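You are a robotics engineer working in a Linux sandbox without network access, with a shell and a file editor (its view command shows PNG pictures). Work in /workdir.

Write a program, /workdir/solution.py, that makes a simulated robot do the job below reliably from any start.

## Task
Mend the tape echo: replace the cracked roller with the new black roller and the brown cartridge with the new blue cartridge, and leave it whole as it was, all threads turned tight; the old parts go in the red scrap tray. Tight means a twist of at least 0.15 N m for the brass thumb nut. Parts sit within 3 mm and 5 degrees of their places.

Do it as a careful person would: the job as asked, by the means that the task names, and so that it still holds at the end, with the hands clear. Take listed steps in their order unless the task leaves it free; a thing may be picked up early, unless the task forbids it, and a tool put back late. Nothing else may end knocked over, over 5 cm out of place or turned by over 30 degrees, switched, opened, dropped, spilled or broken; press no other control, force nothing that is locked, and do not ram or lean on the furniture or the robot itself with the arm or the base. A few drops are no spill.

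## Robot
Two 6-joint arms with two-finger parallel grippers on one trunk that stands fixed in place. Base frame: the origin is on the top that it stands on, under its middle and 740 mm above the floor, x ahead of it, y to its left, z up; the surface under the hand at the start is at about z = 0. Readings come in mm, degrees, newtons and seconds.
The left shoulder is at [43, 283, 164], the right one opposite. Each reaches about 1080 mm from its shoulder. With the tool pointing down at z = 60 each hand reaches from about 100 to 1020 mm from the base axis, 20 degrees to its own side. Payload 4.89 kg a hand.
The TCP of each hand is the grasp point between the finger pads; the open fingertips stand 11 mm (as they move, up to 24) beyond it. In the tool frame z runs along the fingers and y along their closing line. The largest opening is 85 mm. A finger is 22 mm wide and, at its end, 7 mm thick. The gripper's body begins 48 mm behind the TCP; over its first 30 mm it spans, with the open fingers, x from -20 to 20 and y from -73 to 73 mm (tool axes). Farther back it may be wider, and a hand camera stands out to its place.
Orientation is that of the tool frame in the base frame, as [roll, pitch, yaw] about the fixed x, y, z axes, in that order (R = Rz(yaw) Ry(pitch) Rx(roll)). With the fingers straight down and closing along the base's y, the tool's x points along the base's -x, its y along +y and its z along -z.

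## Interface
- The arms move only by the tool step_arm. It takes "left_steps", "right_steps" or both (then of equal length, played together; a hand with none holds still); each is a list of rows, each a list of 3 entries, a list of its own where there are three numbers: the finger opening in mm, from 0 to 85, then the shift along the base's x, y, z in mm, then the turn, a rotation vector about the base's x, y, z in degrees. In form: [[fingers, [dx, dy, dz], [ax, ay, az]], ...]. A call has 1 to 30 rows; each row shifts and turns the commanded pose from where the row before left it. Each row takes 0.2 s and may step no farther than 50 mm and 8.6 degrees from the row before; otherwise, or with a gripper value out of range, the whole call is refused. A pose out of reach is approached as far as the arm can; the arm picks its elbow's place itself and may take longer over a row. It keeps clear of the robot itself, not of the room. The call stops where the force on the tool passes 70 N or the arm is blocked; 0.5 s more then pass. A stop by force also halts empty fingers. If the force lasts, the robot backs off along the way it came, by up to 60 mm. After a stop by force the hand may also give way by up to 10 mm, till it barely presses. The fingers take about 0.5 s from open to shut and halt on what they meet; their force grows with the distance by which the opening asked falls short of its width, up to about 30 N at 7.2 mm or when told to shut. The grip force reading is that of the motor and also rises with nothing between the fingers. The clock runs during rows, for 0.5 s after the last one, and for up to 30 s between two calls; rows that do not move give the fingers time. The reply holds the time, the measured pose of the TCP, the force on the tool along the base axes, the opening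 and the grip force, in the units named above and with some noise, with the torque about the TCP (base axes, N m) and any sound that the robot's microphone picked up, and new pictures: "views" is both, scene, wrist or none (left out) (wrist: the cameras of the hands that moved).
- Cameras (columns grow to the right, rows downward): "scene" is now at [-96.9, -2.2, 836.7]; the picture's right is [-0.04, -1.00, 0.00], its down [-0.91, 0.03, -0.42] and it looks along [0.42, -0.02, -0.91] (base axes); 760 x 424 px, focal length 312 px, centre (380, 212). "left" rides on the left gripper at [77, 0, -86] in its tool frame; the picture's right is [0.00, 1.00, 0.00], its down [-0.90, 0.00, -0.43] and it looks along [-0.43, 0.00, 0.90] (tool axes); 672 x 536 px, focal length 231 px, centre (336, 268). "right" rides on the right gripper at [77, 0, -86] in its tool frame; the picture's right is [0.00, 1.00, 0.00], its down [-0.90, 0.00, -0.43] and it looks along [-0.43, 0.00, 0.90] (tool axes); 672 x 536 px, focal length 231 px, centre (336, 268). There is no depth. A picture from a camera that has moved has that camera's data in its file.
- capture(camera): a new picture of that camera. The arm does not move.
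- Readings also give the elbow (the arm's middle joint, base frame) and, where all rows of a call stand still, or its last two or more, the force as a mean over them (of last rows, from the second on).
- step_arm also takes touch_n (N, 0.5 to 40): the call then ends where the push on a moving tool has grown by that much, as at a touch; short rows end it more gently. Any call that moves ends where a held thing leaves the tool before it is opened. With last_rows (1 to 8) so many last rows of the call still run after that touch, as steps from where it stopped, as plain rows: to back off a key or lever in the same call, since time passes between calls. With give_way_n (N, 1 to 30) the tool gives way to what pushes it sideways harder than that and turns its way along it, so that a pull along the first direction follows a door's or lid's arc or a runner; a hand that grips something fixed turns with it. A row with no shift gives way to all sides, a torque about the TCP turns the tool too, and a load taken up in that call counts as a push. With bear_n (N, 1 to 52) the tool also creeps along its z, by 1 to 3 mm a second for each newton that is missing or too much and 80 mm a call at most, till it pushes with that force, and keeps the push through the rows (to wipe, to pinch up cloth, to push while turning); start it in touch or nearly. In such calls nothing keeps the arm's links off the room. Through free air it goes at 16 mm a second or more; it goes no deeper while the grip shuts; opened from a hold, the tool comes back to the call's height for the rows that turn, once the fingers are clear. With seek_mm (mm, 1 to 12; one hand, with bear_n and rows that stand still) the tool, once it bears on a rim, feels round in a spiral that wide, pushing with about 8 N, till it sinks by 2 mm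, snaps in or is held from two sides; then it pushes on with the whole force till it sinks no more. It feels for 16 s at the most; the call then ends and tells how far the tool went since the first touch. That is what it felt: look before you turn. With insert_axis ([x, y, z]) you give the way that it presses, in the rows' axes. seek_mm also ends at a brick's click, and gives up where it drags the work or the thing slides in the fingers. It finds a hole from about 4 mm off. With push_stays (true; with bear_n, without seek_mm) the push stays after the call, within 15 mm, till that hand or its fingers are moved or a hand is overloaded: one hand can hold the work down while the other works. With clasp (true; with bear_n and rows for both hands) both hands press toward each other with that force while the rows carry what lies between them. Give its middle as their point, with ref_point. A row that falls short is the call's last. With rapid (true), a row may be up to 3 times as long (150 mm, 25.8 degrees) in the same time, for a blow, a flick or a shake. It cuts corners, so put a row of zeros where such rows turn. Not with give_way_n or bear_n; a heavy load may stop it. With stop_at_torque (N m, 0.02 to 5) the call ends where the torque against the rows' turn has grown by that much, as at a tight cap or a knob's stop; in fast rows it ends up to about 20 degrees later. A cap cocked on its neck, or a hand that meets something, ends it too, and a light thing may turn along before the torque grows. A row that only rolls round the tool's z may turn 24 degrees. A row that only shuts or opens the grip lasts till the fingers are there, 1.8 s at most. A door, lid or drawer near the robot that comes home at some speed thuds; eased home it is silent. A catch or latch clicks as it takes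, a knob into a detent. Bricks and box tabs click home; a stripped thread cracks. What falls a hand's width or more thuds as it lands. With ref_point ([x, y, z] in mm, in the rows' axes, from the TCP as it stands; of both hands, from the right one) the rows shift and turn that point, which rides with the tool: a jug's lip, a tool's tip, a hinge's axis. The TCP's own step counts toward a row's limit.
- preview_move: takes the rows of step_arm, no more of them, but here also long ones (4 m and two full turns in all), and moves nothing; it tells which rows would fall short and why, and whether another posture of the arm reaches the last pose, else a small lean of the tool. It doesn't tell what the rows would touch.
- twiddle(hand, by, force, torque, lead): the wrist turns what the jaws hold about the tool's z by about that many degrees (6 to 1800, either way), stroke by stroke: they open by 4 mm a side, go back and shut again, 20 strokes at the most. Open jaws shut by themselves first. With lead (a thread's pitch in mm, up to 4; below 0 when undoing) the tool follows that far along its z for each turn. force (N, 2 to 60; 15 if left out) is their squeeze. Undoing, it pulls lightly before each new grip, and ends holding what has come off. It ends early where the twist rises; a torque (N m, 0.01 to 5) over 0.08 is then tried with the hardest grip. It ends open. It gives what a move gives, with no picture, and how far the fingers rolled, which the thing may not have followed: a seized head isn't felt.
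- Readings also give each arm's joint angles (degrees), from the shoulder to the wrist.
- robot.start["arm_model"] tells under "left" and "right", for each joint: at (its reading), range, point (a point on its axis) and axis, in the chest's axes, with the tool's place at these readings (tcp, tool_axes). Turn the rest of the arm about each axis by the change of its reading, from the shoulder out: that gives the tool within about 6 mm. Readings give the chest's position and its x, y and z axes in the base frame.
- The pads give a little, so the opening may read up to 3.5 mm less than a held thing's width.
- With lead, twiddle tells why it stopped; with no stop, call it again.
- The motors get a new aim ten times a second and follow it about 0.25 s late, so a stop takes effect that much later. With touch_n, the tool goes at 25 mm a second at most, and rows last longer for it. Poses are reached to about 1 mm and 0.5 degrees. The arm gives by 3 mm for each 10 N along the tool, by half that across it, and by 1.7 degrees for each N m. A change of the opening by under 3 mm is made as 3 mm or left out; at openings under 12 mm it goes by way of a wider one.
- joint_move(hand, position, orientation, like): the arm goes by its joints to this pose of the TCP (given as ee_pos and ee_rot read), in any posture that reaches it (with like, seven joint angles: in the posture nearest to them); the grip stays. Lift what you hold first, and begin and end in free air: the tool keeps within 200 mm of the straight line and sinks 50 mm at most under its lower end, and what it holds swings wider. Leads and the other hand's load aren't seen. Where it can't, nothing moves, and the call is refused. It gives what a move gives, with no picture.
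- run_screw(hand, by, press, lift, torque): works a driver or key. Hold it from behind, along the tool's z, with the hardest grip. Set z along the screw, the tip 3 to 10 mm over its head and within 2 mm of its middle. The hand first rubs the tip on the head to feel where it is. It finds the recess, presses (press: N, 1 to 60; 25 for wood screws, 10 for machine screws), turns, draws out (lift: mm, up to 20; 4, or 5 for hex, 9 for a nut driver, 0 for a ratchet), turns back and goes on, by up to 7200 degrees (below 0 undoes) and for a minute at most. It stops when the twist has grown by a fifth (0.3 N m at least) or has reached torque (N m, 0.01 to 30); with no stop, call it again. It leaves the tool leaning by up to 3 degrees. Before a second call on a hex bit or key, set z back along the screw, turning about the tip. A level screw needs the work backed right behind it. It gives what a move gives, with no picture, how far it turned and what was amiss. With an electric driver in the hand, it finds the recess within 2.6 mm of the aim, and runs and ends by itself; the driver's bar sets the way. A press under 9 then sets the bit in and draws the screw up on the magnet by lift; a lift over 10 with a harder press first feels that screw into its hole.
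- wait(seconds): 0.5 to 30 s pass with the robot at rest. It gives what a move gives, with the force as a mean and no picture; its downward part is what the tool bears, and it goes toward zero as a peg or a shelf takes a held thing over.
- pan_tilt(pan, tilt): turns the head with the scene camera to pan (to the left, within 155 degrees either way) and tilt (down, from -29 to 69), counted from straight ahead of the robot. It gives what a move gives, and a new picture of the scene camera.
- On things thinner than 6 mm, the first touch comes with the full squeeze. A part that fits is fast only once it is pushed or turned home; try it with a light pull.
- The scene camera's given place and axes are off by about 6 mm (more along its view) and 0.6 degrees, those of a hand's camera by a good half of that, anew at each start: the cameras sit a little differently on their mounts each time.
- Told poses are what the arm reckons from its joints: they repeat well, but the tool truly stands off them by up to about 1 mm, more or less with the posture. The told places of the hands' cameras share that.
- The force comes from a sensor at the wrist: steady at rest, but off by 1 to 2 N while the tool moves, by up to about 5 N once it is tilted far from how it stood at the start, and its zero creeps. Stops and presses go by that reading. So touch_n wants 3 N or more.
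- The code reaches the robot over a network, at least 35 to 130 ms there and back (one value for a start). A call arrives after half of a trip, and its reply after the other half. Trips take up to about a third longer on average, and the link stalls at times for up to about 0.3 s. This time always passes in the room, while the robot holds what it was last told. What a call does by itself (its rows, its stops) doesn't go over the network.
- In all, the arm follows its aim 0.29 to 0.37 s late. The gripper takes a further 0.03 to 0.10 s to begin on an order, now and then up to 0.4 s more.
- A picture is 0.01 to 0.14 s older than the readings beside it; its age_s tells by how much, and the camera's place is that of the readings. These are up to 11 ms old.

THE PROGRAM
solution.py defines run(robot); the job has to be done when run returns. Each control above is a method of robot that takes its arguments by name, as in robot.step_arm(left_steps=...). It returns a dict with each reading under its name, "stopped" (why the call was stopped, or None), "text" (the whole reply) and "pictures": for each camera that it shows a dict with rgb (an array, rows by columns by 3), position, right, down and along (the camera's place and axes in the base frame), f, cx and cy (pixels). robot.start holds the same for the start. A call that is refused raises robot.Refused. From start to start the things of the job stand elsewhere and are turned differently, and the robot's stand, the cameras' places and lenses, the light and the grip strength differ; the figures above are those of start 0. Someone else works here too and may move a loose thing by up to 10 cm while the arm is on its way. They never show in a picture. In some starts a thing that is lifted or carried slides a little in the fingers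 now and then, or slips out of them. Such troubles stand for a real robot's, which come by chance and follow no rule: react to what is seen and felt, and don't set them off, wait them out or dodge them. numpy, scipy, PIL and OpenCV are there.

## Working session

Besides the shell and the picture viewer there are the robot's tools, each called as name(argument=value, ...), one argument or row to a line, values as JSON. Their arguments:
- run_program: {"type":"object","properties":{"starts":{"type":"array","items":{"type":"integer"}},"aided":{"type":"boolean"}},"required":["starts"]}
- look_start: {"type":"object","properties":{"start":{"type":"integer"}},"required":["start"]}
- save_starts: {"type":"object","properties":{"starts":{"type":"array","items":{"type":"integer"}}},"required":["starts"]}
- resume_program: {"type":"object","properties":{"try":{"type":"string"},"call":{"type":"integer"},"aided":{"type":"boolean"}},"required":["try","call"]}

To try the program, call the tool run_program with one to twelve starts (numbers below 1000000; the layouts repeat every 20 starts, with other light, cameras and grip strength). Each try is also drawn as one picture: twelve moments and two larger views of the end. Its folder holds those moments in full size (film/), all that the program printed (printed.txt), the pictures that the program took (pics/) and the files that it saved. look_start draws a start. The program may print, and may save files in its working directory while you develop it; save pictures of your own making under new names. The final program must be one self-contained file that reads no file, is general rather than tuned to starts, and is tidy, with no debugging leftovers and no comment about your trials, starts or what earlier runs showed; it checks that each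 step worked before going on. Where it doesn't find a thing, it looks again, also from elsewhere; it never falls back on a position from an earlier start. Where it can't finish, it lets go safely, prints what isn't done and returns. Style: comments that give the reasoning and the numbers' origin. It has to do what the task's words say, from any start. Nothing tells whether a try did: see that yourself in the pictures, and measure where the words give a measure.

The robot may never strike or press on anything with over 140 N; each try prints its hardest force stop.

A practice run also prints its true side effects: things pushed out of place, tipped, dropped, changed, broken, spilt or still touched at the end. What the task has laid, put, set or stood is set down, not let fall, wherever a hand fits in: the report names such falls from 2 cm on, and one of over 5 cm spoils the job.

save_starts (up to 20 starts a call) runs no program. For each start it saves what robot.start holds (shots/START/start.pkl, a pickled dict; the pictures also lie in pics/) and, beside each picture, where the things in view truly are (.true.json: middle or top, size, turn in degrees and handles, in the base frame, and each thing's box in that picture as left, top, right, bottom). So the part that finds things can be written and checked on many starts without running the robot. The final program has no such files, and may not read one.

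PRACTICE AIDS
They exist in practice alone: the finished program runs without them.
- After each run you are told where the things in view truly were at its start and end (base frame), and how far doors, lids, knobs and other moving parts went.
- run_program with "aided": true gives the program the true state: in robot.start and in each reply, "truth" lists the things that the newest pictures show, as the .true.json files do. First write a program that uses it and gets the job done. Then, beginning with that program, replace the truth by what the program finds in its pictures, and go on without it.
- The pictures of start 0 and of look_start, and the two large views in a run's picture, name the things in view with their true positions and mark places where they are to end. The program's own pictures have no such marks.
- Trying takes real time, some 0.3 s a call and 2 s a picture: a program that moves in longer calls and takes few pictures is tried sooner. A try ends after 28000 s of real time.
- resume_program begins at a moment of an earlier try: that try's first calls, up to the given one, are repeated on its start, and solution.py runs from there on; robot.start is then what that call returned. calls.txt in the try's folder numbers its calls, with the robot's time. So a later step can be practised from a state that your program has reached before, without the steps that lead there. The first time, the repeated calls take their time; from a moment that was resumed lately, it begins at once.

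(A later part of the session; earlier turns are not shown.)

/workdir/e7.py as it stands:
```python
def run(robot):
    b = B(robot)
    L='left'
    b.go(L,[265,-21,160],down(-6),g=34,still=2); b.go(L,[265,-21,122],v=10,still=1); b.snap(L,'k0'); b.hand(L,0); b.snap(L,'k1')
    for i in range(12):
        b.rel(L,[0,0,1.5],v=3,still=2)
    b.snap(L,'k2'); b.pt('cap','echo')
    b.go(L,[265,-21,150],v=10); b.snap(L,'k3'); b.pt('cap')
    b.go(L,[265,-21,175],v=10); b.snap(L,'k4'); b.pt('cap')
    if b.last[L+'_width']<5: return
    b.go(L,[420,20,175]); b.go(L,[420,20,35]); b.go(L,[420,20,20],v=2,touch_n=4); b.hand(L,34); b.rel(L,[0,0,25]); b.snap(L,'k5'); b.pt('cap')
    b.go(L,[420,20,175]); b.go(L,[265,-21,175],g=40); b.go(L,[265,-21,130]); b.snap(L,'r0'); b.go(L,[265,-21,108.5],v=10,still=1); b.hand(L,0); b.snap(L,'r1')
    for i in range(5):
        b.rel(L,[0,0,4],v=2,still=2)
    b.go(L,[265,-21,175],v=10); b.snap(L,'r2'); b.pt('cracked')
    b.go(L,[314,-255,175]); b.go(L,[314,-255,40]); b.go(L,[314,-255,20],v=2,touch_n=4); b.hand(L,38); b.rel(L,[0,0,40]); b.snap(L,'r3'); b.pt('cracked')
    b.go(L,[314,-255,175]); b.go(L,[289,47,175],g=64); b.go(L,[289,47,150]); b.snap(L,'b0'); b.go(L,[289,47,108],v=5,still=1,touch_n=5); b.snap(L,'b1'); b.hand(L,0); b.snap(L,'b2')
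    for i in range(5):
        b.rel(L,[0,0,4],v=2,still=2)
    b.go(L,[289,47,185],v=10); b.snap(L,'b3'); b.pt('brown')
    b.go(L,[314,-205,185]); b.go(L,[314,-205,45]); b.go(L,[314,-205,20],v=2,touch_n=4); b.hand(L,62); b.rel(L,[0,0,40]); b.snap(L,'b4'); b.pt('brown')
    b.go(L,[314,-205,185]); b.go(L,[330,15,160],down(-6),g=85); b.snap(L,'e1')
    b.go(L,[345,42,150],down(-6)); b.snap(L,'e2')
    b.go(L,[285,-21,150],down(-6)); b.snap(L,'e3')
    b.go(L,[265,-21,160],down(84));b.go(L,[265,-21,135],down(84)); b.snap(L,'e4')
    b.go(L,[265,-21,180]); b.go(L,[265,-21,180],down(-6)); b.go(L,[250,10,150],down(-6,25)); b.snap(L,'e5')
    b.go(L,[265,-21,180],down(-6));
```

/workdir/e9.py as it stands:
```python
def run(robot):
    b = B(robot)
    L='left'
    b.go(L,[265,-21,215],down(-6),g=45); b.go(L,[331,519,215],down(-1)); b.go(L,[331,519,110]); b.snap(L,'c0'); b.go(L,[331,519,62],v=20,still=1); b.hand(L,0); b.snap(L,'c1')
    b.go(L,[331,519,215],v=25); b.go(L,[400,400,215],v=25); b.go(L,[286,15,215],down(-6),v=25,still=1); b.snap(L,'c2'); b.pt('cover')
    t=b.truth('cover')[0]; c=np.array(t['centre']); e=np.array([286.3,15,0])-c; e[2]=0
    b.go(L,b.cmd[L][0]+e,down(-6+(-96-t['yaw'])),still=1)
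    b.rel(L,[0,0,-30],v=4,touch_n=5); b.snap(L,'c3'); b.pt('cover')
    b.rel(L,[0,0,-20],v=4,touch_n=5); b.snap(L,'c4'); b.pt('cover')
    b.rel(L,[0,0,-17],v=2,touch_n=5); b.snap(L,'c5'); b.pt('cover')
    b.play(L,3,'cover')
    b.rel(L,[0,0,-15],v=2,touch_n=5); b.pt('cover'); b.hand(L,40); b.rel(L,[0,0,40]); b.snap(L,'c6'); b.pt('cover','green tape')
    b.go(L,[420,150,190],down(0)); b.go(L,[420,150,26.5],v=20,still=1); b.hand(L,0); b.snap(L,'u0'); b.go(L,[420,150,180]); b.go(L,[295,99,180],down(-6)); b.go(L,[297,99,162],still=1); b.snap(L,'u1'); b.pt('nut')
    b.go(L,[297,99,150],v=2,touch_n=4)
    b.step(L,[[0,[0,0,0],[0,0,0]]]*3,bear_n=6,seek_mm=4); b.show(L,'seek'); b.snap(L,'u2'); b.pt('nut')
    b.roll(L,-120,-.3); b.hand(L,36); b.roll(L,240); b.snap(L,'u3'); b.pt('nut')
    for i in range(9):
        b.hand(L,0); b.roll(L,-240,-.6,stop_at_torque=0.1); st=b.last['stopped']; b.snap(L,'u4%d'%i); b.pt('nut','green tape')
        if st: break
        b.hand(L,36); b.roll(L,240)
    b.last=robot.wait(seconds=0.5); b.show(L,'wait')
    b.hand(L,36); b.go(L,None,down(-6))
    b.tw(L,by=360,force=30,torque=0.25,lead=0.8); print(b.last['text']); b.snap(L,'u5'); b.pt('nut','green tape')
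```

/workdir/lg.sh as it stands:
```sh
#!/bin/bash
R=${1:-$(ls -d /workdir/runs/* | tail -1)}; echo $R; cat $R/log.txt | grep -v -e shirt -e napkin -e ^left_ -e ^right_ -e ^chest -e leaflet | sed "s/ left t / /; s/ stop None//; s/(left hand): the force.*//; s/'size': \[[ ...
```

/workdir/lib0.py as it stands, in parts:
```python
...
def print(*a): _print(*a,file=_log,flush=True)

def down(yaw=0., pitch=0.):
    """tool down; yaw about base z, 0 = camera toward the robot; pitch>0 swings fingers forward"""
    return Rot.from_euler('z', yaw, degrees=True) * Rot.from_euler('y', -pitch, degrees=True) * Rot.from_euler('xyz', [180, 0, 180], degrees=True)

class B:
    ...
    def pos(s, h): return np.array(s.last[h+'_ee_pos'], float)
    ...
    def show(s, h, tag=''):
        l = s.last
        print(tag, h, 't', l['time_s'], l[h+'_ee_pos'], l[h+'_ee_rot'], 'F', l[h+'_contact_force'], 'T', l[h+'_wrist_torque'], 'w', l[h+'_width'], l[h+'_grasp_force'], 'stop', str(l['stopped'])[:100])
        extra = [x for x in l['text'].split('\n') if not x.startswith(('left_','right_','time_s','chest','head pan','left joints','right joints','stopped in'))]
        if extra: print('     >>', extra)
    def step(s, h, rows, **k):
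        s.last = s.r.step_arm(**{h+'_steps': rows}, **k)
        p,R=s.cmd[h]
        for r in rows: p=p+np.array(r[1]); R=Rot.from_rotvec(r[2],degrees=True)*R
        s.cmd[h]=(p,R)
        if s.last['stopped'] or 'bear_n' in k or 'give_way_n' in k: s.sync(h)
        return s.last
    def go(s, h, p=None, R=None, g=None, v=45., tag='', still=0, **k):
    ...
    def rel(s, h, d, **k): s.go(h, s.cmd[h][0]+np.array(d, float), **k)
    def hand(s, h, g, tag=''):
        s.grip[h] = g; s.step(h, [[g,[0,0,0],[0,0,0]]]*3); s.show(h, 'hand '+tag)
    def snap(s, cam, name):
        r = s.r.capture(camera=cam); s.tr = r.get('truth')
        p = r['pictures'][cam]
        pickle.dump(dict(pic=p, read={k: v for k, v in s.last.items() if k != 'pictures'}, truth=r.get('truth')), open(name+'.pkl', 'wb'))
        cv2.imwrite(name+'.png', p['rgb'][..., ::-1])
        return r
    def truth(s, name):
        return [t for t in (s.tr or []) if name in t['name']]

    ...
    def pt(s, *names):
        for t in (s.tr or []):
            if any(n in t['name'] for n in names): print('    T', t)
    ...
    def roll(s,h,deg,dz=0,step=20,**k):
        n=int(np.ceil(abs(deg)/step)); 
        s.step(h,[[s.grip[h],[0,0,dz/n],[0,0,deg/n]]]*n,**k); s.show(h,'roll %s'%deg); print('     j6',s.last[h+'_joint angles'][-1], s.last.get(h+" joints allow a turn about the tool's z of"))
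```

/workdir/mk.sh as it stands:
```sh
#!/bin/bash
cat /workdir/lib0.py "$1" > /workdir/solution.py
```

```bash
cd /workdir; python3 - <<'EOF'
s=open('lib0.py').read()
s=s.replace("        s.cmd[h]=(p,R)\n","        s.cmd[h]=(p,R)\n        if 'out of reach' in s.last['text']: s.show(h); raise SystemExit\n")
s+='''
    def fetch(s,h,name,z,g,near=None,yaw=None):
        for i in range(4):
            s.snap(h,'f'); ts=s.truth(name)
            if not ts: s.snap('scene','f'); ts=s.truth(name)
            t=min(ts,key=lambda t:t['centre'][2]); c=np.array(t['centre'])
            if np.linalg.norm((c-s.pos(h))[:2])<2 and i: break
            s.go(h,[c[0],c[1],max(s.pos(h)[2],z+40)],down(t['yaw']+90 if yaw is None else yaw),g=g); s.go(h,[c[0],c[1],z+40])
        s.go(h,[c[0],c[1],z],v=20,still=1); s.hand(h,0)
        if s.last[h+'_width']<5: raise SystemExit
'''
open('lib0.py','w').write(s)
s=open('e9.py').read()
s=s.replace("b.go(L,[331,519,110]); b.snap(L,'c0'); b.go(L,[331,519,62],v=20,still=1); b.hand(L,0);","b.fetch(L,'cover',62,45);")
s=s.replace("b.go(L,[331,519,215],v=25);","b.rel(L,[0,0,153],v=25);")
s=s.replace("    t=b.truth('cover')[0];","    if b.last[L+'_width']<5: return\n    t=b.truth('cover')[0];")
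s=s.replace("b.go(L,[420,150,26.5],v=20,still=1); b.hand(L,0); b.snap(L,'u0'); b.go(L,[420,150,180]);","b.fetch(L,'nut',26.5,40,yaw=0); b.snap(L,'u0'); b.rel(L,[0,0,153]);")
s=s.replace("    b.go(L,[297,99,150]","    if b.last[L+'_width']<5: return\n    b.go(L,[297,99,150]")
s=s.replace("b.go(L,[297,99,150],v=2,touch_n=4)","b.go(L,[297,99,150],v=2,touch_n=4); b.snap(L,'u1b'); b.pt('nut')")
s=s.replace("print(b.last['text']); ","")
open('e9.py','w').write(s)
EOF
./mk.sh e9.py
```

```text
(no output)
```

resume_program(
  try="011_start0",
  call=264,
  aided=true,
)

```text
start 0: the program ran to its end; ended at 751 s after 13 calls; force stops 0; side effects: none; picture: runs/013_start0/film.png
truly, at the start (base frame, mm): green tape echo middle [259.0, 18.0, 65.0], turned -96.0 degrees; new black roller middle [379.0, 260.0, 15.0], turned -101.0 degrees; blue cartridge middle [300.0, 354.0, 17.0], turned -74.0 degrees; cream head cover middle [287.0, 15.0, 107.0], turned -96.0 degrees; brass thumb nut middle [296.0, 99.0, 122.0], turned -96.0 degrees; brass thumb nut middle [277.0, -70.0, 122.0], turned -96.0 degrees; scrap tray top [314.0, -225.0, 4.0], turned -99.0 degrees; tape echo leaflet middle [580.0, 30.0, 133.0], turned -90.0 degrees; green t-shirt middle [566.0, -347.0, 34.0], its own corners (two of the hem, then the upper outer ends) [[497.0, -347.0, 2.0], [554.0, -347.0, 1.0], [594.0, -441.0, 1.0], [507.0, -265.0, 5.0]], the middle of its top edge [657.0, -353.0, 2.0], 21% lying open; red scrap tray middle [314.0, -225.0, 13.0], turned -99.0 degrees; napkin middle [582.0, 412.0, 18.0], its own corners [[606.0, 521.0, 1.0], [562.0, 439.0, 2.0], [546.0, 280.0, 1.0], [634.0, 389.0, 1.0]], 26% lying open; spares board middle [347.0, 288.0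, 4.0], turned -97.0 degrees
truly, at the end (base frame, mm): green tape echo middle [258.0, 18.0, 65.0], turned -96.0 degrees; new black roller middle [265.0, -22.0, 90.0], turned -108.0 degrees; blue cartridge middle [289.0, 47.0, 90.0], turned -96.0 degrees; cream head cover middle [253.0, 486.0, 27.0], turned -92.0 degrees; red roller cap middle [265.0, -21.0, 102.0], turned -109.0 degrees; brass thumb nut middle [420.0, 150.0, 7.0], turned -112.0 degrees; brass thumb nut middle [421.0, 89.0, 7.0], turned -112.0 degrees; cracked roller middle [314.0, -257.0, 11.0], turned -96.0 degrees; brown cartridge middle [314.0, -206.0, 14.0], turned -96.0 degrees; scrap tray top [314.0, -225.0, 4.0], turned -99.0 degrees; spares board middle [347.0, 288.0, 4.0], turned -97.0 degrees; green t-shirt middle [566.0, -347.0, 34.0], its own corners (two of the hem, then the upper outer ends) [[497.0, -347.0, 2.0], [554.0, -347.0, 1.0], [594.0, -441.0, 1.0], [507.0, -265.0, 5.0]], the middle of its top edge [657.0, -353.0, 2.0], 21% lying open; napkin middle [582.0, 412.0, 18.0], its own corners [[606.0, 521.0, 1.0], [562.0, 439.0, 2.0], [546.0, 280.0, 1.0], [634.0, 389.0, 1.0]], 26% lying open; red scrap tray middle [314.0, -225.0, 13.0], turned -99.0 degrees
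```

```bash
cd /workdir; ./lg.sh | grep -v -e '^go .*w [0-9.]* 0\.*[0-9]*$' -e 'nut.*\[0, 13\]' -e '^hand.*w 36' -e '^roll 240' -e j6 -e 'echo.*258, 18, 65' | head -70
```

```text
/workdir/runs/013_start0
 751.3 [253.6, 484.9, 67.8] [-179.9, -0.3, 177.7] F [1.3, -0.9, 0.6] T [0.16, 0.18, 0.02] w 44.8 0.2
     >> ["left hand out of reach, approached as far as the arm can: row 2 (row 2: the arm would meet the robot's body; short by 6 mm and 0 degrees)"]
277 751.3 s step_arm
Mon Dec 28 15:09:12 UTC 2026
```

```bash
cd /workdir; python3 - <<'EOF'
s=open('e9.py').read()
s=s.replace("b.fetch(L,'cover',62,45);","b.go(L,None,down(-90)); b.fetch(L,'cover',62,45,yaw=-90);")
s=s.replace("b.go(L,[400,400,215],v=25); b.go(L,[286,15,215],down(-6),v=25,still=1);","b.go(L,[400,400,215],v=25); b.go(L,[286,15,215],down(-94),v=25,still=1);")
s=s.replace("down(-6+(-96-t['yaw']))","down(-94+(-96-t['yaw']))")
s=s.replace("b.go(L,[420,150,190],down(0));","b.go(L,[420,150,190],down(0));")
open('e9.py','w').write(s)
EOF
./mk.sh e9.py
```

```text
(no output)
```

resume_program(
  try="011_start0",
  call=264,
  aided=true,
)

```text
start 0: the program ran to its end; ended at 754 s after 14 calls; force stops 0; side effects: none; picture: runs/014_start0/film.png
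truly, at the start (base frame, mm): green tape echo middle [259.0, 18.0, 65.0], turned -96.0 degrees; new black roller middle [379.0, 260.0, 15.0], turned -101.0 degrees; blue cartridge middle [300.0, 354.0, 17.0], turned -74.0 degrees; cream head cover middle [287.0, 15.0, 107.0], turned -96.0 degrees; brass thumb nut middle [296.0, 99.0, 122.0], turned -96.0 degrees; brass thumb nut middle [277.0, -70.0, 122.0], turned -96.0 degrees; scrap tray top [314.0, -225.0, 4.0], turned -99.0 degrees; tape echo leaflet middle [580.0, 30.0, 133.0], turned -90.0 degrees; green t-shirt middle [566.0, -347.0, 34.0], its own corners (two of the hem, then the upper outer ends) [[497.0, -347.0, 2.0], [554.0, -347.0, 1.0], [594.0, -441.0, 1.0], [507.0, -265.0, 5.0]], the middle of its top edge [657.0, -353.0, 2.0], 21% lying open; red scrap tray middle [314.0, -225.0, 13.0], turned -99.0 degrees; napkin middle [582.0, 412.0, 18.0], its own corners [[606.0, 521.0, 1.0], [562.0, 439.0, 2.0], [546.0, 280.0, 1.0], [634.0, 389.0, 1.0]], 26% lying open; spares board middle [347.0, 288.0, 4.0], turned -97.0 degrees
truly, at the end (base frame, mm): green tape echo middle [258.0, 18.0, 65.0], turned -96.0 degrees; new black roller middle [265.0, -22.0, 90.0], turned -108.0 degrees; blue cartridge middle [289.0, 47.0, 90.0], turned -96.0 degrees; cream head cover middle [253.0, 486.0, 27.0], turned -92.0 degrees; red roller cap middle [265.0, -21.0, 102.0], turned -109.0 degrees; brass thumb nut middle [420.0, 150.0, 7.0], turned -112.0 degrees; brass thumb nut middle [421.0, 89.0, 7.0], turned -112.0 degrees; cracked roller middle [314.0, -257.0, 11.0], turned -96.0 degrees; brown cartridge middle [314.0, -206.0, 14.0], turned -96.0 degrees; scrap tray top [314.0, -225.0, 4.0], turned -99.0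 degrees; spares board middle [347.0, 288.0, 4.0], turned -97.0 degrees; green t-shirt middle [566.0, -347.0, 34.0], its own corners (two of the hem, then the upper outer ends) [[497.0, -347.0, 2.0], [554.0, -347.0, 1.0], [594.0, -441.0, 1.0], [507.0, -265.0, 5.0]], the middle of its top edge [657.0, -353.0, 2.0], 21% lying open; napkin middle [582.0, 412.0, 18.0], its own corners [[606.0, 521.0, 1.0], [562.0, 439.0, 2.0], [546.0, 280.0, 1.0], [634.0, 389.0, 1.0]], 26% lying open; red scrap tray middle [314.0, -225.0, 13.0], turned -99.0 degrees
```

```bash
cd /workdir; ./lg.sh | grep -v -e '^go .*w [0-9.]* 0\.*[0-9]*$' -e 'nut.*\[0, 13\]' -e '^hand.*w 36' -e '^roll 240' -e j6 -e 'echo.*258, 18, 65' | head -70
```

```text
/workdir/runs/014_start0
 754.4 [253.2, 485.7, 69.4] [179.9, -0.1, 89.7] F [1, -1.2, 0.4] T [0.23, 0.16, 0.01] w 44.8 0.1
     >> ["left hand out of reach, approached as far as the arm can: row 2 (row 2: the arm would meet the robot's body; short by 8 mm and 0 degrees)"]
278 754.4 s step_arm
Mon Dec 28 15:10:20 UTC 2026
```

```bash
cd /workdir; python3 - <<'EOF'
s=open('e9.py').read()
s=s.replace("b.go(L,None,down(-90)); b.fetch(L,'cover',62,45,yaw=-90);","b.fetch(L,'cover',69.5,45);")
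s=s.replace("down(-94),v=25","down(-6),v=25").replace("down(-94+(-96","down(-6+(-96")
s=s.replace("b.rel(L,[0,0,-30],v=4,touch_n=5)","b.rel(L,[0,0,-23],v=4,touch_n=5)")
s=s.replace("b.rel(L,[0,0,-20],v=4,touch_n=5)","b.rel(L,[0,0,-21],v=4,touch_n=5)")
open('e9.py','w').write(s)
EOF
./mk.sh e9.py
```

```text
(no output)
```

resume_program(
  try="011_start0",
  call=264,
  aided=true,
)

```text
start 0: the program ran to its end; ended at 762 s after 19 calls; force stops 0; side effects: none; picture: runs/015_start0/film.png
truly, at the start (base frame, mm): green tape echo middle [259.0, 18.0, 65.0], turned -96.0 degrees; new black roller middle [379.0, 260.0, 15.0], turned -101.0 degrees; blue cartridge middle [300.0, 354.0, 17.0], turned -74.0 degrees; cream head cover middle [287.0, 15.0, 107.0], turned -96.0 degrees; brass thumb nut middle [296.0, 99.0, 122.0], turned -96.0 degrees; brass thumb nut middle [277.0, -70.0, 122.0], turned -96.0 degrees; scrap tray top [314.0, -225.0, 4.0], turned -99.0 degrees; tape echo leaflet middle [580.0, 30.0, 133.0], turned -90.0 degrees; green t-shirt middle [566.0, -347.0, 34.0], its own corners (two of the hem, then the upper outer ends) [[497.0, -347.0, 2.0], [554.0, -347.0, 1.0], [594.0, -441.0, 1.0], [507.0, -265.0, 5.0]], the middle of its top edge [657.0, -353.0, 2.0], 21% lying open; red scrap tray middle [314.0, -225.0, 13.0], turned -99.0 degrees; napkin middle [582.0, 412.0, 18.0], its own corners [[606.0, 521.0, 1.0], [562.0, 439.0, 2.0], [546.0, 280.0, 1.0], [634.0, 389.0, 1.0]], 26% lying open; spares board middle [347.0, 288.0, 4.0], turned -97.0 degrees
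truly, at the end (base frame, mm): green tape echo middle [258.0, 18.0, 65.0], turned -96.0 degrees; new black roller middle [265.0, -22.0, 90.0], turned -108.0 degrees; blue cartridge middle [289.0, 47.0, 90.0], turned -96.0 degrees; cream head cover middle [202.0, 521.0, 27.0], turned -44.0 degrees; red roller cap middle [265.0, -21.0, 102.0], turned -109.0 degrees; brass thumb nut middle [420.0, 150.0, 7.0], turned -112.0 degrees; brass thumb nut middle [421.0, 89.0, 7.0], turned -112.0 degrees; cracked roller middle [314.0, -257.0, 11.0], turned -96.0 degrees; brown cartridge middle [314.0, -206.0, 14.0], turned -96.0 degrees; scrap tray top [314.0, -225.0, 4.0], turned -99.0 degrees; tape echo leaflet middle [580.0, 30.0, 133.0], turned -90.0 degrees; red scrap tray middle [314.0, -225.0, 13.0], turned -99.0 degrees; green t-shirt middle [566.0, -347.0, 34.0], its own corners (two of the hem, then the upper outer ends) [[497.0, -347.0, 2.0], [554.0, -347.0, 1.0], [594.0, -441.0, 1.0], [507.0, -265.0, 5.0]], the middle of its top edge [657.0, -353.0, 2.0], 21% lying open; spares board middle [347.0, 288.0, 4.0], turned -97.0 degrees
```

```bash
cd /workdir; ./lg.sh | grep -v -e '^go .*w [0-9.]* 0\.*[0-9]*$' -e 'nut.*\[0, 13\]' -e '^hand.*w 36' -e '^roll 240' -e j6 -e 'echo.*258, 18, 65' | head -70
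```

```text
/workdir/runs/015_start0
hand  753 [253.1, 484.9, 69.1] [-180, -0.3, 177.7] F [1.3, -1.1, 0.6] T [0.26, 0.16, -0.01] w 21.6 29.8
go  755.4 [252.9, 484.7, 222.4] [-179.9, -0.1, 177.7] F [1, -1.1, -0.1] T [0.19, 0.16, 0.02] w 0 22.1 stop stopped in row 7 (left hand): the held thing left the tool; the commanded pose is now the measured o
go  757.6 [400, 399.2, 214.3] [-179.9, -0.2, 177.7] F [0.8, -0.4, 0.2] T [0.09, 0.12, 0.01] w 0 22.2
go  761.9 [285.9, 15.4, 214.3] [179.7, 0.1, 174.1] F [0.9, -0.3, 0.4] T [0.09, 0.17, 0.02] w 0 22
    T {'cream head cover', [201, 522, 27], 'yaw': -44, 'tilt': 179, 'foot_top_z': [-1, 56]}
283 762.0 s capture
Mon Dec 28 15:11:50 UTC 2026
```

View /workdir/runs/015_start0/film.png

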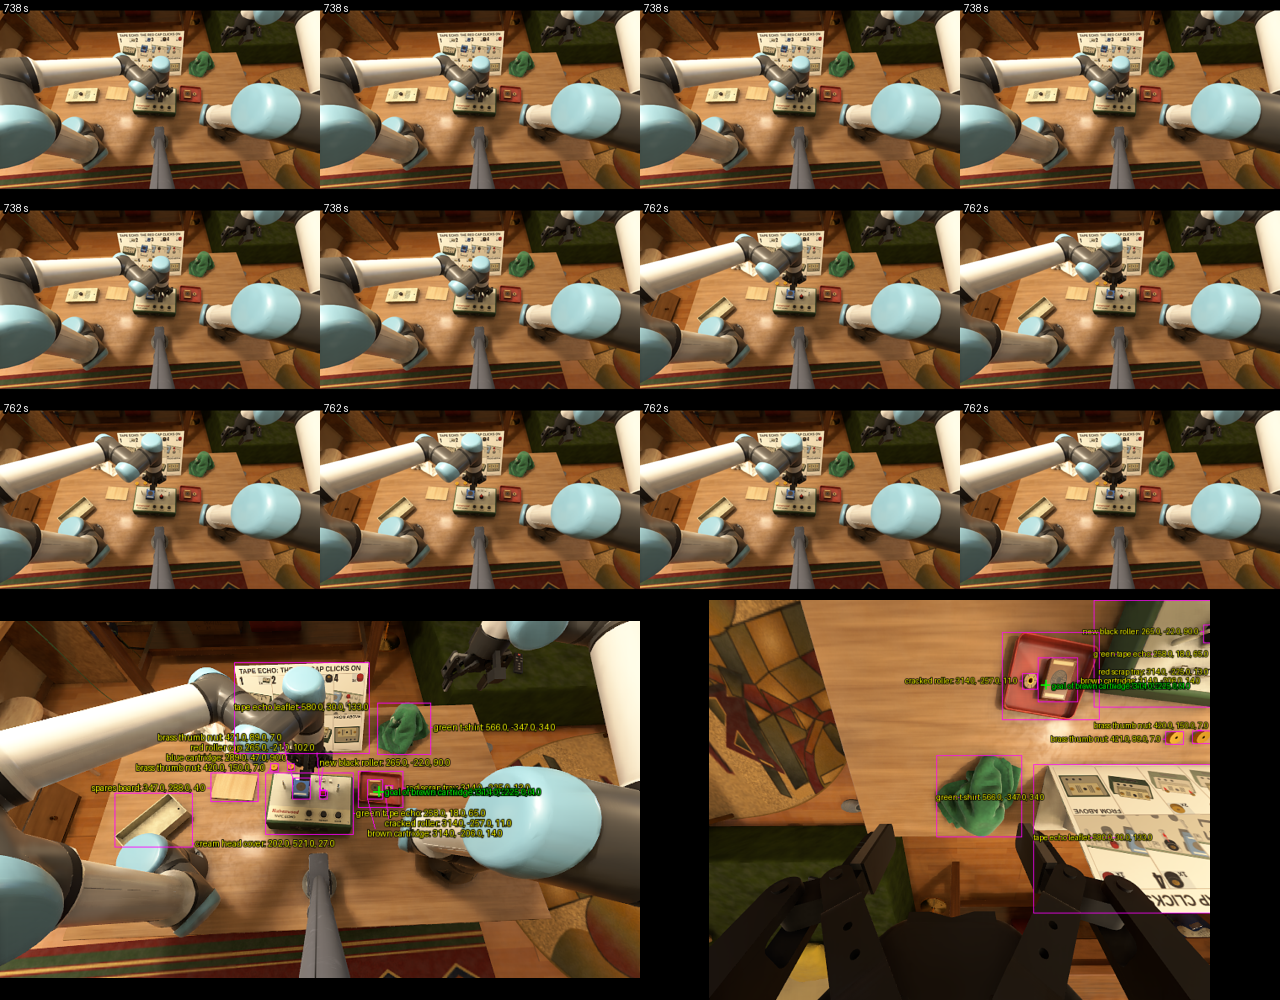

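```bash
cd /workdir; ls runs/015_start0/film; cat runs/015_start0/printed.txt; tail -20 runs/015_start0/calls.txt
```

```text
00_738s.png
01_738s.png
02_738s.png
03_738s.png
04_738s.png
05_738s.png
06_762s.png
07_762s.png
08_762s.png
09_762s.png
10_762s.png
11_762s.png
264 739.5 s step_arm
265 740.4 s step_arm
266 743.7 s step_arm
267 743.8 s capture
268 744.7 s step_arm
269 746.0 s step_arm
270 746.1 s capture
271 747.0 s step_arm
272 747.9 s step_arm
273 748.0 s capture
274 749.2 s step_arm
275 750.1 s step_arm
276 750.2 s capture
277 751.5 s step_arm
278 753.0 s step_arm
279 753.2 s capture
280 755.4 s step_arm
281 757.6 s step_arm
282 761.9 s step_arm
283 762.0 s capture
```

```bash
cd /workdir; python3 - <<'EOF'
s=open('e9.py').read()
s=s.replace("b.rel(L,[0,0,153],v=25);","b.rel(L,[0,0,12],v=6); b.rel(L,[110,40,0],v=15); b.rel(L,[0,0,141],v=20);")
open('e9.py','w').write(s)
EOF
./mk.sh e9.py
```

```text
(no output)
```

resume_program(
  try="011_start0",
  call=264,
  aided=true,
)

```text
start 0: the program ran to its end; ended at 765 s after 21 calls; force stops 0; side effects: none; picture: runs/016_start0/film.png
truly, at the start (base frame, mm): green tape echo middle [259.0, 18.0, 65.0], turned -96.0 degrees; new black roller middle [379.0, 260.0, 15.0], turned -101.0 degrees; blue cartridge middle [300.0, 354.0, 17.0], turned -74.0 degrees; cream head cover middle [287.0, 15.0, 107.0], turned -96.0 degrees; brass thumb nut middle [296.0, 99.0, 122.0], turned -96.0 degrees; brass thumb nut middle [277.0, -70.0, 122.0], turned -96.0 degrees; scrap tray top [314.0, -225.0, 4.0], turned -99.0 degrees; tape echo leaflet middle [580.0, 30.0, 133.0], turned -90.0 degrees; green t-shirt middle [566.0, -347.0, 34.0], its own corners (two of the hem, then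 the upper outer ends) [[497.0, -347.0, 2.0], [554.0, -347.0, 1.0], [594.0, -441.0, 1.0], [507.0, -265.0, 5.0]], the middle of its top edge [657.0, -353.0, 2.0], 21% lying open; red scrap tray middle [314.0, -225.0, 13.0], turned -99.0 degrees; napkin middle [582.0, 412.0, 18.0], its own corners [[606.0, 521.0, 1.0], [562.0, 439.0, 2.0], [546.0, 280.0, 1.0], [634.0, 389.0, 1.0]], 26% lying open; spares board middle [347.0, 288.0, 4.0], turned -97.0 degrees
truly, at the end (base frame, mm): green tape echo middle [258.0, 18.0, 65.0], turned -96.0 degrees; new black roller middle [265.0, -22.0, 90.0], turned -108.0 degrees; blue cartridge middle [289.0, 47.0, 90.0], turned -96.0 degrees; cream head cover middle [313.0, 66.0, 120.0], turned -89.0 degrees; red roller cap middle [265.0, -21.0, 102.0], turned -109.0 degrees; brass thumb nut middle [420.0, 150.0, 7.0], turned -112.0 degrees; brass thumb nut middle [421.0, 89.0, 7.0], turned -112.0 degrees; cracked roller middle [314.0, -257.0, 11.0], turned -96.0 degrees; brown cartridge middle [314.0, -206.0, 14.0], turned -96.0 degrees; scrap tray top [314.0, -225.0, 4.0], turned -99.0 degrees; tape echo leaflet middle [580.0, 30.0, 133.0], turned -90.0 degrees; green t-shirt middle [566.0, -347.0, 34.0], its own corners (two of the hem, then the upper outer ends) [[497.0, -347.0, 2.0], [554.0, -347.0, 1.0], [594.0, -441.0, 1.0], [507.0, -265.0, 5.0]], the middle of its top edge [657.0, -353.0, 2.0], 21% lying open; red scrap tray middle [314.0, -225.0, 13.0], turned -99.0 degrees; spares board middle [347.0, 288.0, 4.0], turned -97.0 degrees
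```

```bash
cd /workdir; ./lg.sh | grep -v -e '^go .*w [0-9.]* 0\.*[0-9]*$' -e 'nut.*\[0, 13\]' -e '^hand.*w 36' -e '^roll 240' -e j6 -e 'echo.*258, 18, 65' | head -70
```

```text
/workdir/runs/016_start0
hand  753 [253.2, 484.8, 69.2] [-180, -0.3, 177.7] F [0.8, -0.9, 0.3] T [0.17, 0.15, 0.03] w 21.6 29.9
go  754.3 [253, 484.5, 81] [-179.9, -0.3, 177.7] F [1, -1, -1.4] T [0.18, 0.17, 0.01] w 21.6 30
go  756.6 [363.9, 525.5, 81] [-180, -0.3, 177.7] F [1.2, -0.8, -1.3] T [0.16, 0.16, 0.01] w 21.6 29.2
go  758.9 [363.2, 525, 222.4] [-180, -0.3, 177.8] F [1.4, -0.7, -1.8] T [0.15, 0.21, 0.01] w 21.6 29.8
go  760.8 [401.2, 398.8, 215.1] [-180, -0.3, 177.7] F [0.9, -0.9, -1.2] T [0.16, 0.16, 0.02] w 21.6 30
go  764.6 [292.1, 31.9, 214.3] [179.9, 0.1, 174] F [0.9, -0.9, 0] T [0.15, 0.18, 0] w 0 23.7 stop stopped in row 17 (left hand): the held thing left the tool; the commanded pose is now the measured 
    T {'cream head cover', [313, 66, 120], 'yaw': -89, 'tilt': 15, 'foot_top_z': [80, 161]}
285 764.7 s capture
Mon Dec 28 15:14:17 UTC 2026
```

```bash
cd /workdir; cat > e10.py <<'EOF'

def run(robot):
    b = B(robot)
    L='left'
    def rep(tag,name):
        r=robot.step_arm(left_steps=[[0,[0,0,0],[0,0,0]]],views='wrist'); b.last=r; b.tr=r.get('truth')
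        ts=b.truth(name)
        if not ts: print(tag,'unseen'); return
        t=min(ts,key=lambda t:np.linalg.norm(np.array(t['centre'])-b.pos(L)))
        print('R',tag,r['time_s'],np.round(np.array(t['centre'])-b.pos(L),0),t['yaw'],t['tilt'],'w',r['left_width'],r['left_grasp_force'])
    def held(): return b.last['left_width']>5
    b.hand(L,45); b.go(L,[330,520,215]) if False else None
    b.go(L,[265,-21,215],down(-6),g=45); b.go(L,[331,519,215],down(-1)); b.fetch(L,'cover',69.5,45)
    b.rel(L,[0,0,12],v=6); b.go(L,[380,560,82],v=15)
    if held(): b.go(L,[380,560,60],v=2,touch_n=4)
    b.hand(L,45); b.rel(L,[0,0,40])
    for z,n in ((61.5,3),(69.5,2)):
      for k in range(n):
        b.fetch(L,'cover',z,45); rep('grip %s'%z,'cover')
        b.rel(L,[0,0,25],v=8); rep('lift','cover')
        for i in range(5):
            if not held(): break
            b.go(L,[380 if i%2 else 330,600 if i%2 else 520,z+25],v=12); rep('carry','cover')
        if held(): b.rel(L,[0,0,-30],v=3,touch_n=4)
        b.hand(L,45); b.rel(L,[0,0,40])
EOF
./mk.sh e10.py
```

```text
(no output)
```

resume_program(
  try="011_start0",
  call=264,
  aided=true,
)

```text
start 0: the program ran to its end; ended at 901 s after 129 calls; force stops 0; side effects: none; picture: runs/017_start0/film.png
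truly, at the start (base frame, mm): green tape echo middle [259.0, 18.0, 65.0], turned -96.0 degrees; new black roller middle [379.0, 260.0, 15.0], turned -101.0 degrees; blue cartridge middle [300.0, 354.0, 17.0], turned -74.0 degrees; cream head cover middle [287.0, 15.0, 107.0], turned -96.0 degrees; brass thumb nut middle [296.0, 99.0, 122.0], turned -96.0 degrees; brass thumb nut middle [277.0, -70.0, 122.0], turned -96.0 degrees; scrap tray top [314.0, -225.0, 4.0], turned -99.0 degrees; tape echo leaflet middle [580.0, 30.0, 133.0], turned -90.0 degrees; green t-shirt middle [566.0, -347.0, 34.0], its own corners (two of the hem, then the upper outer ends) [[497.0, -347.0, 2.0], [554.0, -347.0, 1.0], [594.0, -441.0, 1.0], [507.0, -265.0, 5.0]], the middle of its top edge [657.0, -353.0, 2.0], 21% lying open; red scrap tray middle [314.0, -225.0, 13.0], turned -99.0 degrees; napkin middle [582.0, 412.0, 18.0], its own corners [[606.0, 521.0, 1.0], [562.0, 439.0, 2.0], [546.0, 280.0, 1.0], [634.0, 389.0, 1.0]], 26% lying open; spares board middle [347.0, 288.0, 4.0], turned -97.0 degrees
truly, at the end (base frame, mm): green tape echo middle [258.0, 18.0, 65.0], turned -96.0 degrees; new black roller middle [265.0, -22.0, 90.0], turned -108.0 degrees; blue cartridge middle [289.0, 47.0, 90.0], turned -96.0 degrees; cream head cover middle [331.0, 520.0, 27.0], turned -91.0 degrees; red roller cap middle [265.0, -21.0, 102.0], turned -109.0 degrees; brass thumb nut middle [420.0, 150.0, 7.0], turned -112.0 degrees; brass thumb nut middle [421.0, 89.0, 7.0], turned -112.0 degrees; cracked roller middle [314.0, -257.0, 11.0], turned -96.0 degrees; brown cartridge middle [314.0, -206.0, 14.0], turned -96.0 degrees; scrap tray top [314.0, -225.0, 4.0], turned -99.0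 degrees; spares board middle [347.0, 288.0, 4.0], turned -97.0 degrees; napkin middle [582.0, 412.0, 18.0], its own corners [[606.0, 521.0, 1.0], [562.0, 439.0, 2.0], [546.0, 280.0, 1.0], [634.0, 389.0, 1.0]], 26% lying open; green t-shirt middle [566.0, -347.0, 34.0], its own corners (two of the hem, then the upper outer ends) [[497.0, -347.0, 2.0], [554.0, -347.0, 1.0], [594.0, -441.0, 1.0], [507.0, -265.0, 5.0]], the middle of its top edge [657.0, -353.0, 2.0], 21% lying open; red scrap tray middle [314.0, -225.0, 13.0], turned -99.0 degrees
```

```bash
cd /workdir; ./lg.sh | grep -e '^R' -e 'held thing' -e '>>' -e UTC
```

```text
go  757.9 [345.2, 538.1, 82.1] [-179.9, -0.3, 177.8] F [1, -1, -0.1] T [0.19, 0.14, 0.01] w 0 24.3 stop stopped in row 8 (left hand): the held thing left the tool; the commanded pose is now the measured o
R grip 61.5 766.4 [  0.  -0. -35.] -91 0 w 22 29.3
R lift 768.8 [  1.   0. -34.] -91 0 w 22 29.5
R carry 770.8 [  0.   0. -34.] -91 0 w 22 29.9
R carry 774 [  1.   0. -35.] -91 0 w 22 29.9
R carry 777.3 [  0.  -1. -35.] -91 0 w 22 29.3
R carry 780.5 [ -0.  -0. -35.] -91 0 w 22 29.7
R carry 783.7 [  0.   0. -34.] -91 0 w 22 29.9
R grip 61.5 794.6 [  0.   0. -34.] -91 0 w 22 29.8
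R lift 797 [  0.  -0. -35.] -91 0 w 22 30.1
R carry 798.9 [  0.  -0. -35.] -91 0 w 22 30.5
R carry 802.1 [  1.   0. -35.] -91 0 w 22 29.4
R carry 805.3 [  0.   0. -34.] -91 0 w 22 29.3
R carry 808.5 [ -0.  -0. -35.] -91 0 w 22 29.2
R carry 811.7 [ -0.  -0. -34.] -91 0 w 22 30
R grip 61.5 822.7 [  0.  -0. -35.] -91 0 w 22 30
R lift 825.1 [  1.   0. -34.] -91 0 w 22 29.3
R carry 826.9 [  1.   0. -34.] -91 0 w 22 29.7
R carry 830.1 [  1.  -0. -34.] -91 0 w 22 29.8
R carry 833.3 [  1.  -0. -35.] -91 0 w 22 29.4
R carry 836.5 [  0.  -0. -35.] -91 0 w 22 29.9
R carry 839.8 [  0.   0. -35.] -91 0 w 22 30.4
R grip 69.5 850.8 [ -0.  -0. -43.] -91 0 w 21.6 29.7
R lift 853.2 [  0.  -0. -43.] -91 0 w 21.6 30
R carry 855 [  0.  -0. -43.] -91 0 w 21.6 30.1
R carry 858.2 [  0.   0. -43.] -91 0 w 21.6 29.9
R carry 861.5 [ -0.   0. -42.] -91 0 w 21.6 29.7
R carry 864.7 [  1.   0. -43.] -91 0 w 21.6 30.1
R carry 867.9 [ -0.  -0. -43.] -91 0 w 21.6 30.3
R grip 69.5 878.8 [  0.   0. -42.] -91 0 w 21.6 29.3
R lift 881.1 [  0.   0. -43.] -91 0 w 21.6 29.7
R carry 882.9 [  0.   0. -43.] -91 0 w 21.6 30.1
R carry 886.1 [  2.   0. -43.] -91 0 w 21.6 30
R carry 889.4 [  0.   0. -43.] -91 0 w 21.6 29.7
R carry 892.6 [  1.   0. -42.] -91 0 w 21.6 29.6
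R carry 895.8 [  0.  -0. -42.] -91 0 w 21.6 29.7
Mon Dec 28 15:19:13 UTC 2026
```

```bash
cd /workdir; python3 - <<'EOF'
s=open('e9.py').read()
a=s.index("    b.go(L,[265,-21,215]"); e=s.index("    if b.last[L+'_width']<5: return\n    t=")
s=s[:a]+'''    def held(): return b.last['left_width']>5
    b.go(L,[265,-21,215],down(-6),g=45); b.go(L,[331,519,215],down(-1)); b.fetch(L,'cover',69.5,45)
    b.rel(L,[0,0,12],v=6); b.go(L,[380,560,82],v=15)
    if held(): b.go(L,[380,560,60],v=2,touch_n=4)
    b.hand(L,45); b.rel(L,[0,0,40])
    for k in range(3):
        b.fetch(L,'cover',61.5,45)
        for p in (b.pos(L)+[0,0,45],[380,330,106],[380,330,205],[286,15,205]):
            if held(): b.go(L,p,down(-6),v=25,still=1)
        if held(): break
        b.hand(L,45)
    b.snap(L,'c2'); b.pt('cover')
'''+s[e:]
s=s.replace("b.rel(L,[0,0,-23],v=4,touch_n=5)","b.rel(L,[0,0,-21],v=4,touch_n=5)")
open('e9.py','w').write(s)
EOF
./mk.sh e9.py
```

```text
(no output)
```

resume_program(
  try="011_start0",
  call=264,
  aided=true,
)

```text
start 0: the program ran to its end; ended at 809 s after 58 calls; force stops 0; side effects: none; picture: runs/018_start0/film.png
truly, at the start (base frame, mm): green tape echo middle [259.0, 18.0, 65.0], turned -96.0 degrees; new black roller middle [379.0, 260.0, 15.0], turned -101.0 degrees; blue cartridge middle [300.0, 354.0, 17.0], turned -74.0 degrees; cream head cover middle [287.0, 15.0, 107.0], turned -96.0 degrees; brass thumb nut middle [296.0, 99.0, 122.0], turned -96.0 degrees; brass thumb nut middle [277.0, -70.0, 122.0], turned -96.0 degrees; scrap tray top [314.0, -225.0, 4.0], turned -99.0 degrees; tape echo leaflet middle [580.0, 30.0, 133.0], turned -90.0 degrees; green t-shirt middle [566.0, -347.0, 34.0],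 its own corners (two of the hem, then the upper outer ends) [[497.0, -347.0, 2.0], [554.0, -347.0, 1.0], [594.0, -441.0, 1.0], [507.0, -265.0, 5.0]], the middle of its top edge [657.0, -353.0, 2.0], 21% lying open; red scrap tray middle [314.0, -225.0, 13.0], turned -99.0 degrees; napkin middle [582.0, 412.0, 18.0], its own corners [[606.0, 521.0, 1.0], [562.0, 439.0, 2.0], [546.0, 280.0, 1.0], [634.0, 389.0, 1.0]], 26% lying open; spares board middle [347.0, 288.0, 4.0], turned -97.0 degrees
truly, at the end (base frame, mm): green tape echo middle [258.0, 18.0, 65.0], turned -96.0 degrees; cream head cover middle [287.0, 15.0, 107.0], turned -96.0 degrees; brass thumb nut middle [451.0, 118.0, 7.0], turned -159.0 degrees; brass thumb nut middle [421.0, 89.0, 7.0], turned -112.0 degrees; cracked roller middle [314.0, -257.0, 11.0], turned -96.0 degrees; brown cartridge middle [314.0, -206.0, 14.0], turned -96.0 degrees; scrap tray top [314.0, -225.0, 4.0], turned -99.0 degrees; spares board middle [347.0, 288.0, 4.0], turned -97.0 degrees; tape echo leaflet middle [580.0, 30.0, 133.0], turned -90.0 degrees; green t-shirt middle [566.0, -347.0, 34.0], its own corners (two of the hem, then the upper outer ends) [[497.0, -347.0, 2.0], [554.0, -347.0, 1.0], [594.0, -441.0, 1.0], [507.0, -265.0, 5.0]], the middle of its top edge [657.0, -353.0, 2.0], 21% lying open; red scrap tray middle [314.0, -225.0, 13.0], turned -99.0 degrees; napkin middle [582.0, 412.0, 18.0], its own corners [[606.0, 521.0, 1.0], [562.0, 439.0, 2.0], [546.0, 280.0, 1.0], [634.0, 389.0, 1.0]], 26% lying open
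```

```bash
cd /workdir; ./lg.sh | grep -v -e '^go .*w [0-9.]* 0\.*[0-9]*$' -e 'nut.*\[0, 13\]' -e '^hand.*w 36' -e '^roll 240' -e j6 -e 'echo.*258, 18, 65' | head -90
```

```text
/workdir/runs/018_start0
hand  753.2 [253.4, 484.8, 69.8] [180, -0.3, 177.7] F [1.1, -1.1, 0.5] T [0.27, 0.15, 0.03] w 21.6 29.7
go  754.3 [253.5, 484.6, 80.7] [-179.9, -0.3, 177.7] F [1, -1.2, -2] T [0.21, 0.16, 0.01] w 21.6 29.6
go  757 [380.9, 558.9, 81.8] [180, -0.3, 177.7] F [0.8, -1.3, -1] T [0.22, 0.13, 0.03] w 21.6 29.9
go  759.3 [380.8, 559.4, 69.8] [180, -0.3, 177.7] F [1.2, -0.5, 0.7] T [-0.01, 0.18, 0.01] w 21.6 29.7 stop stopped in row 9 
hand  760.8 [380.7, 559.4, 69.7] [180, -0.3, 177.7] F [0.9, -0.9, 0.2] T [0.17, 0.13, 0.04] w 45.6 0
hand  766.8 [378.5, 559.7, 61.8] [-180, 0.2, 178.2] F [1, -0.9, 0.4] T [0.15, 0.2, 0.03] w 22 29.8
go  768.1 [378.2, 559.3, 106.7] [179.9, 0.3, 174.4] F [1, -1, -1.7] T [0.16, 0.16, 0] w 22 29.9
go  771 [379.1, 329.3, 105.7] [180, 0.3, 174] F [1.4, -0.8, -1.4] T [0.16, 0.21, 0.01] w 22 29.6
go  772.7 [378.5, 329.5, 204.7] [179.9, 0.3, 174] F [1, -1.2, -1.2] T [0.22, 0.16, 0] w 22 29.7
go  776.4 [284.8, 14, 203.9] [180, 0.3, 174] F [0.9, -0.4, -1.8] T [0.11, 0.16, 0.01] w 22 29.6
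    T {'cream head cover', [285, 14, 169], 'yaw': -96, 'tilt': 0, 'foot_top_z': [142, 196]}
go  777.6 [286.3, 15.4, 204.7] [179.9, 0.3, 174] F [0.9, -0.9, -1.3] T [0.17, 0.14, 0.01] w 22 29.4
go  779.5 [287, 15.5, 183.4] [179.9, 0.3, 174] F [1.1, -0.9, -1.4] T [0.18, 0.16, 0.03] w 22 29.1
    T {'cream head cover', [287, 15, 149], 'yaw': -96, 'tilt': 0, 'foot_top_z': [122, 176]}
go  781.5 [287.1, 15.1, 161.8] [179.9, 0.3, 174] F [0.7, -0.9, -0.9] T [0.17, 0.09, 0.01] w 22 30.3
    T {'cream head cover', [287, 15, 127], 'yaw': -96, 'tilt': 0, 'foot_top_z': [100, 154]}
go  784.2 [286.6, 15.3, 145.5] [179.9, 0.3, 174] F [0.7, -1.3, -1.2] T [0.22, 0.11, 0.01] w 22 29.5
    T {'cream head cover', [287, 15, 111], 'yaw': -96, 'tilt': 0, 'foot_top_z': [83, 138]}
   play cover [(-0.23, -4.5), (-2.62, 3.6)]
   play cover [(0.66, -8), (-2.2, 2.5)]
go  793.4 [286.4, 16, 145.3] [179.9, 0.3, 174] F [0.7, -0.8, -1.5] T [0.14, 0.13, 0] w 22 30
go  795.1 [286.4, 15.8, 141.6] [-180, 0.3, 174] F [0.8, -0.9, 1.5] T [0.37, 0.21, 0.07] w 22 29.9 stop stopped in row 5 
    T {'cream head cover', [287, 15, 111], 'yaw': -96, 'tilt': 0, 'foot_top_z': [83, 138]}
hand  796.6 [286.4, 15.8, 141.6] [-180, 0.3, 174] F [1, -1.2, 0] T [0.23, 0.16, 0.03] w 40.4 0.1
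    T {'cream head cover', [287, 15, 107], 'yaw': -96, 'tilt': 0, 'foot_top_z': [80, 134]}
hand  804.9 [419.7, 149.6, 26.7] [-179.8, -0.2, -179.7] F [1.4, -1.2, 0.7] T [0.19, 0.22, 0] w 24 29.7
go  806.4 [419.5, 150, 180] [-179.8, -0.1, -179.7] F [1.2, -0.8, -0.4] T [0.19, 0.19, 0.01] w 0 20.3 stop stopped in row 4 (left hand): the held thing left the tool; the commanded pose is now the measured o
     >> ['heard: thud']
go  808 [295.1, 99.1, 180.2] [180, 0.1, 174.1] F [1.3, -1.1, 0] T [0.2, 0.21, 0.03] w 0 20.6
go  809.1 [297.6, 99, 161.6] [180, 0, 174.1] F [0.8, -1, 0] T [0.19, 0.13, 0.04] w 0 20.4
322 809.2 s capture
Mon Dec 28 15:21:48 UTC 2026
```

```bash
cd /workdir; cat > e11.py <<'EOF'
import time
def run(robot):
    b = B(robot); L='left'; Rr='right'
    t=b.truth('green tape')[0]; c=np.array(t['centre'][:2]+[0.]); psi=t['yaw']+90
    E=Rot.from_euler('z',psi,degrees=True)
    def P(u,v,z): return c+E.apply([u,v,z])
    print('echo',t)
    def j6(h): return b.last[h+'_joint angles'][-1]
    park={L:[430,330,560],Rr:[430,-330,560]}
    b.go(Rr,[b.pos(Rr)[0],b.pos(Rr)[1],450]); b.go(Rr,park[Rr]); b.go(L,[b.pos(L)[0],b.pos(L)[1],450]); b.go(L,park[L]); b.snap('scene','s_scene')
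    for h,sg in ((Rr,-1),(L,1)):
        b.snap(h,'s_%s0'%h)
        b.go(h,[c[0]+130,sg*450,330],down(0)); b.snap(h,'s_%s1'%h)
        b.go(h,[c[0]+130,c[1]+sg*200,330],down(0)); b.snap(h,'s_%s2'%h)
        for i,(p,y,pt) in enumerate([(P(50,0,240),0,0),(P(20,0,230),45,0),(P(10,30,210),90,0),(P(20,0,180),0,0),(P(10,-30,210),-90,0),(P(-10,0,200),0,20),(P(80,0,200),0,-20)]):
            b.go(h,p,down(psi+y,pt),still=1); b.snap(h,'cal_%s%d'%(h,i))
        b.go(h,P(50,0,300),down(0))
        if h==Rr:
            for n in ('black','blue'):
                ts=b.truth(n) or [x for x in robot.start['truth'] if n in x['name']]
                p=np.array(ts[0]['centre'])
                if np.hypot(p[0]-60,p[1]+420)<800 :
                    b.go(h,[p[0],p[1],250]); b.go(h,[p[0],p[1],150]); b.snap(h,n+'0');b.go(h,[p[0],p[1],250])
            b.go(h,P(50,0,300),down(0))
            b.go(h,park[h],down(0))
    # own strokes
    n=P(28,85,142.5)
    b.go(L,n+[0,0,40],down(psi),g=40); b.rel(L,[0,0,-20]); b.snap(L,'nut0'); 
    b.roll(L,-160-j6(L)); b.go(L,n,still=1)
    for k in range(10):
        g=b.grip[L]=0
        b.step(L,[[0,[0,0,0],[0,0,0]]]+[[0,[0,0,.05],[0,0,320/14]]]*14+[[0,[0,0,0],[0,0,0]]]); b.show(L,'stroke')
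        b.step(L,[[0,[0,0,2],[0,0,0]]]+[[0,[0,0,0],[0,0,0]]]*2); b.show(L,'pull')
        if b.last['left_contact_force'][2]>-2.5: break
        b.step(L,[[0,[0,0,-2],[0,0,0]],[36,[0,0,0],[0,0,0]]]+[[36,[0,0,0],[0,0,-320/14]]]*14)
    b.snap(L,'nut1'); b.pt('nut','green tape')
    b.rel(L,[0,0,16],v=4); b.snap(L,'nut2'); b.pt('nut')
    if b.last['left_width']<5: return
    b.rel(L,[1.5,1,0]); b.rel(L,[0,0,-12],v=2,touch_n=4); b.snap(L,'nut3'); b.pt('nut')
    b.step(L,[[0,[0,0,0],[0,0,0]]]*3,bear_n=6,seek_mm=4); b.show(L,'seek'); b.snap(L,'nut4'); b.pt('nut')
    for k in range(10):
        b.grip[L]=0
        b.step(L,[[0,[0,0,0],[0,0,0]]]+[[0,[0,0,-.05],[0,0,-320/14]]]*14,stop_at_torque=0.1); b.show(L,'in'); st=b.last['stopped']
        b.snap(L,'nut5'); b.pt('nut')
        if st: break
        b.step(L,[[36,[0,0,0],[0,0,0]]]+[[36,[0,0,0],[0,0,320/14]]]*14)
    b.last=robot.wait(seconds=0.5); b.show(L,'wait')
    b.hand(L,36); b.roll(L,100-j6(L)); b.hand(L,0)
    for k in range(14):
        b.step(L,[[0,[0,0,0],[0,0,-3]]]+[[0,[0,0,0],[0,0,0]]]*2); b.show(L,'twist')
    b.snap(L,'nut6'); b.pt('nut','green tape')
EOF
./mk.sh e11.py
```

```text
(no output)
```

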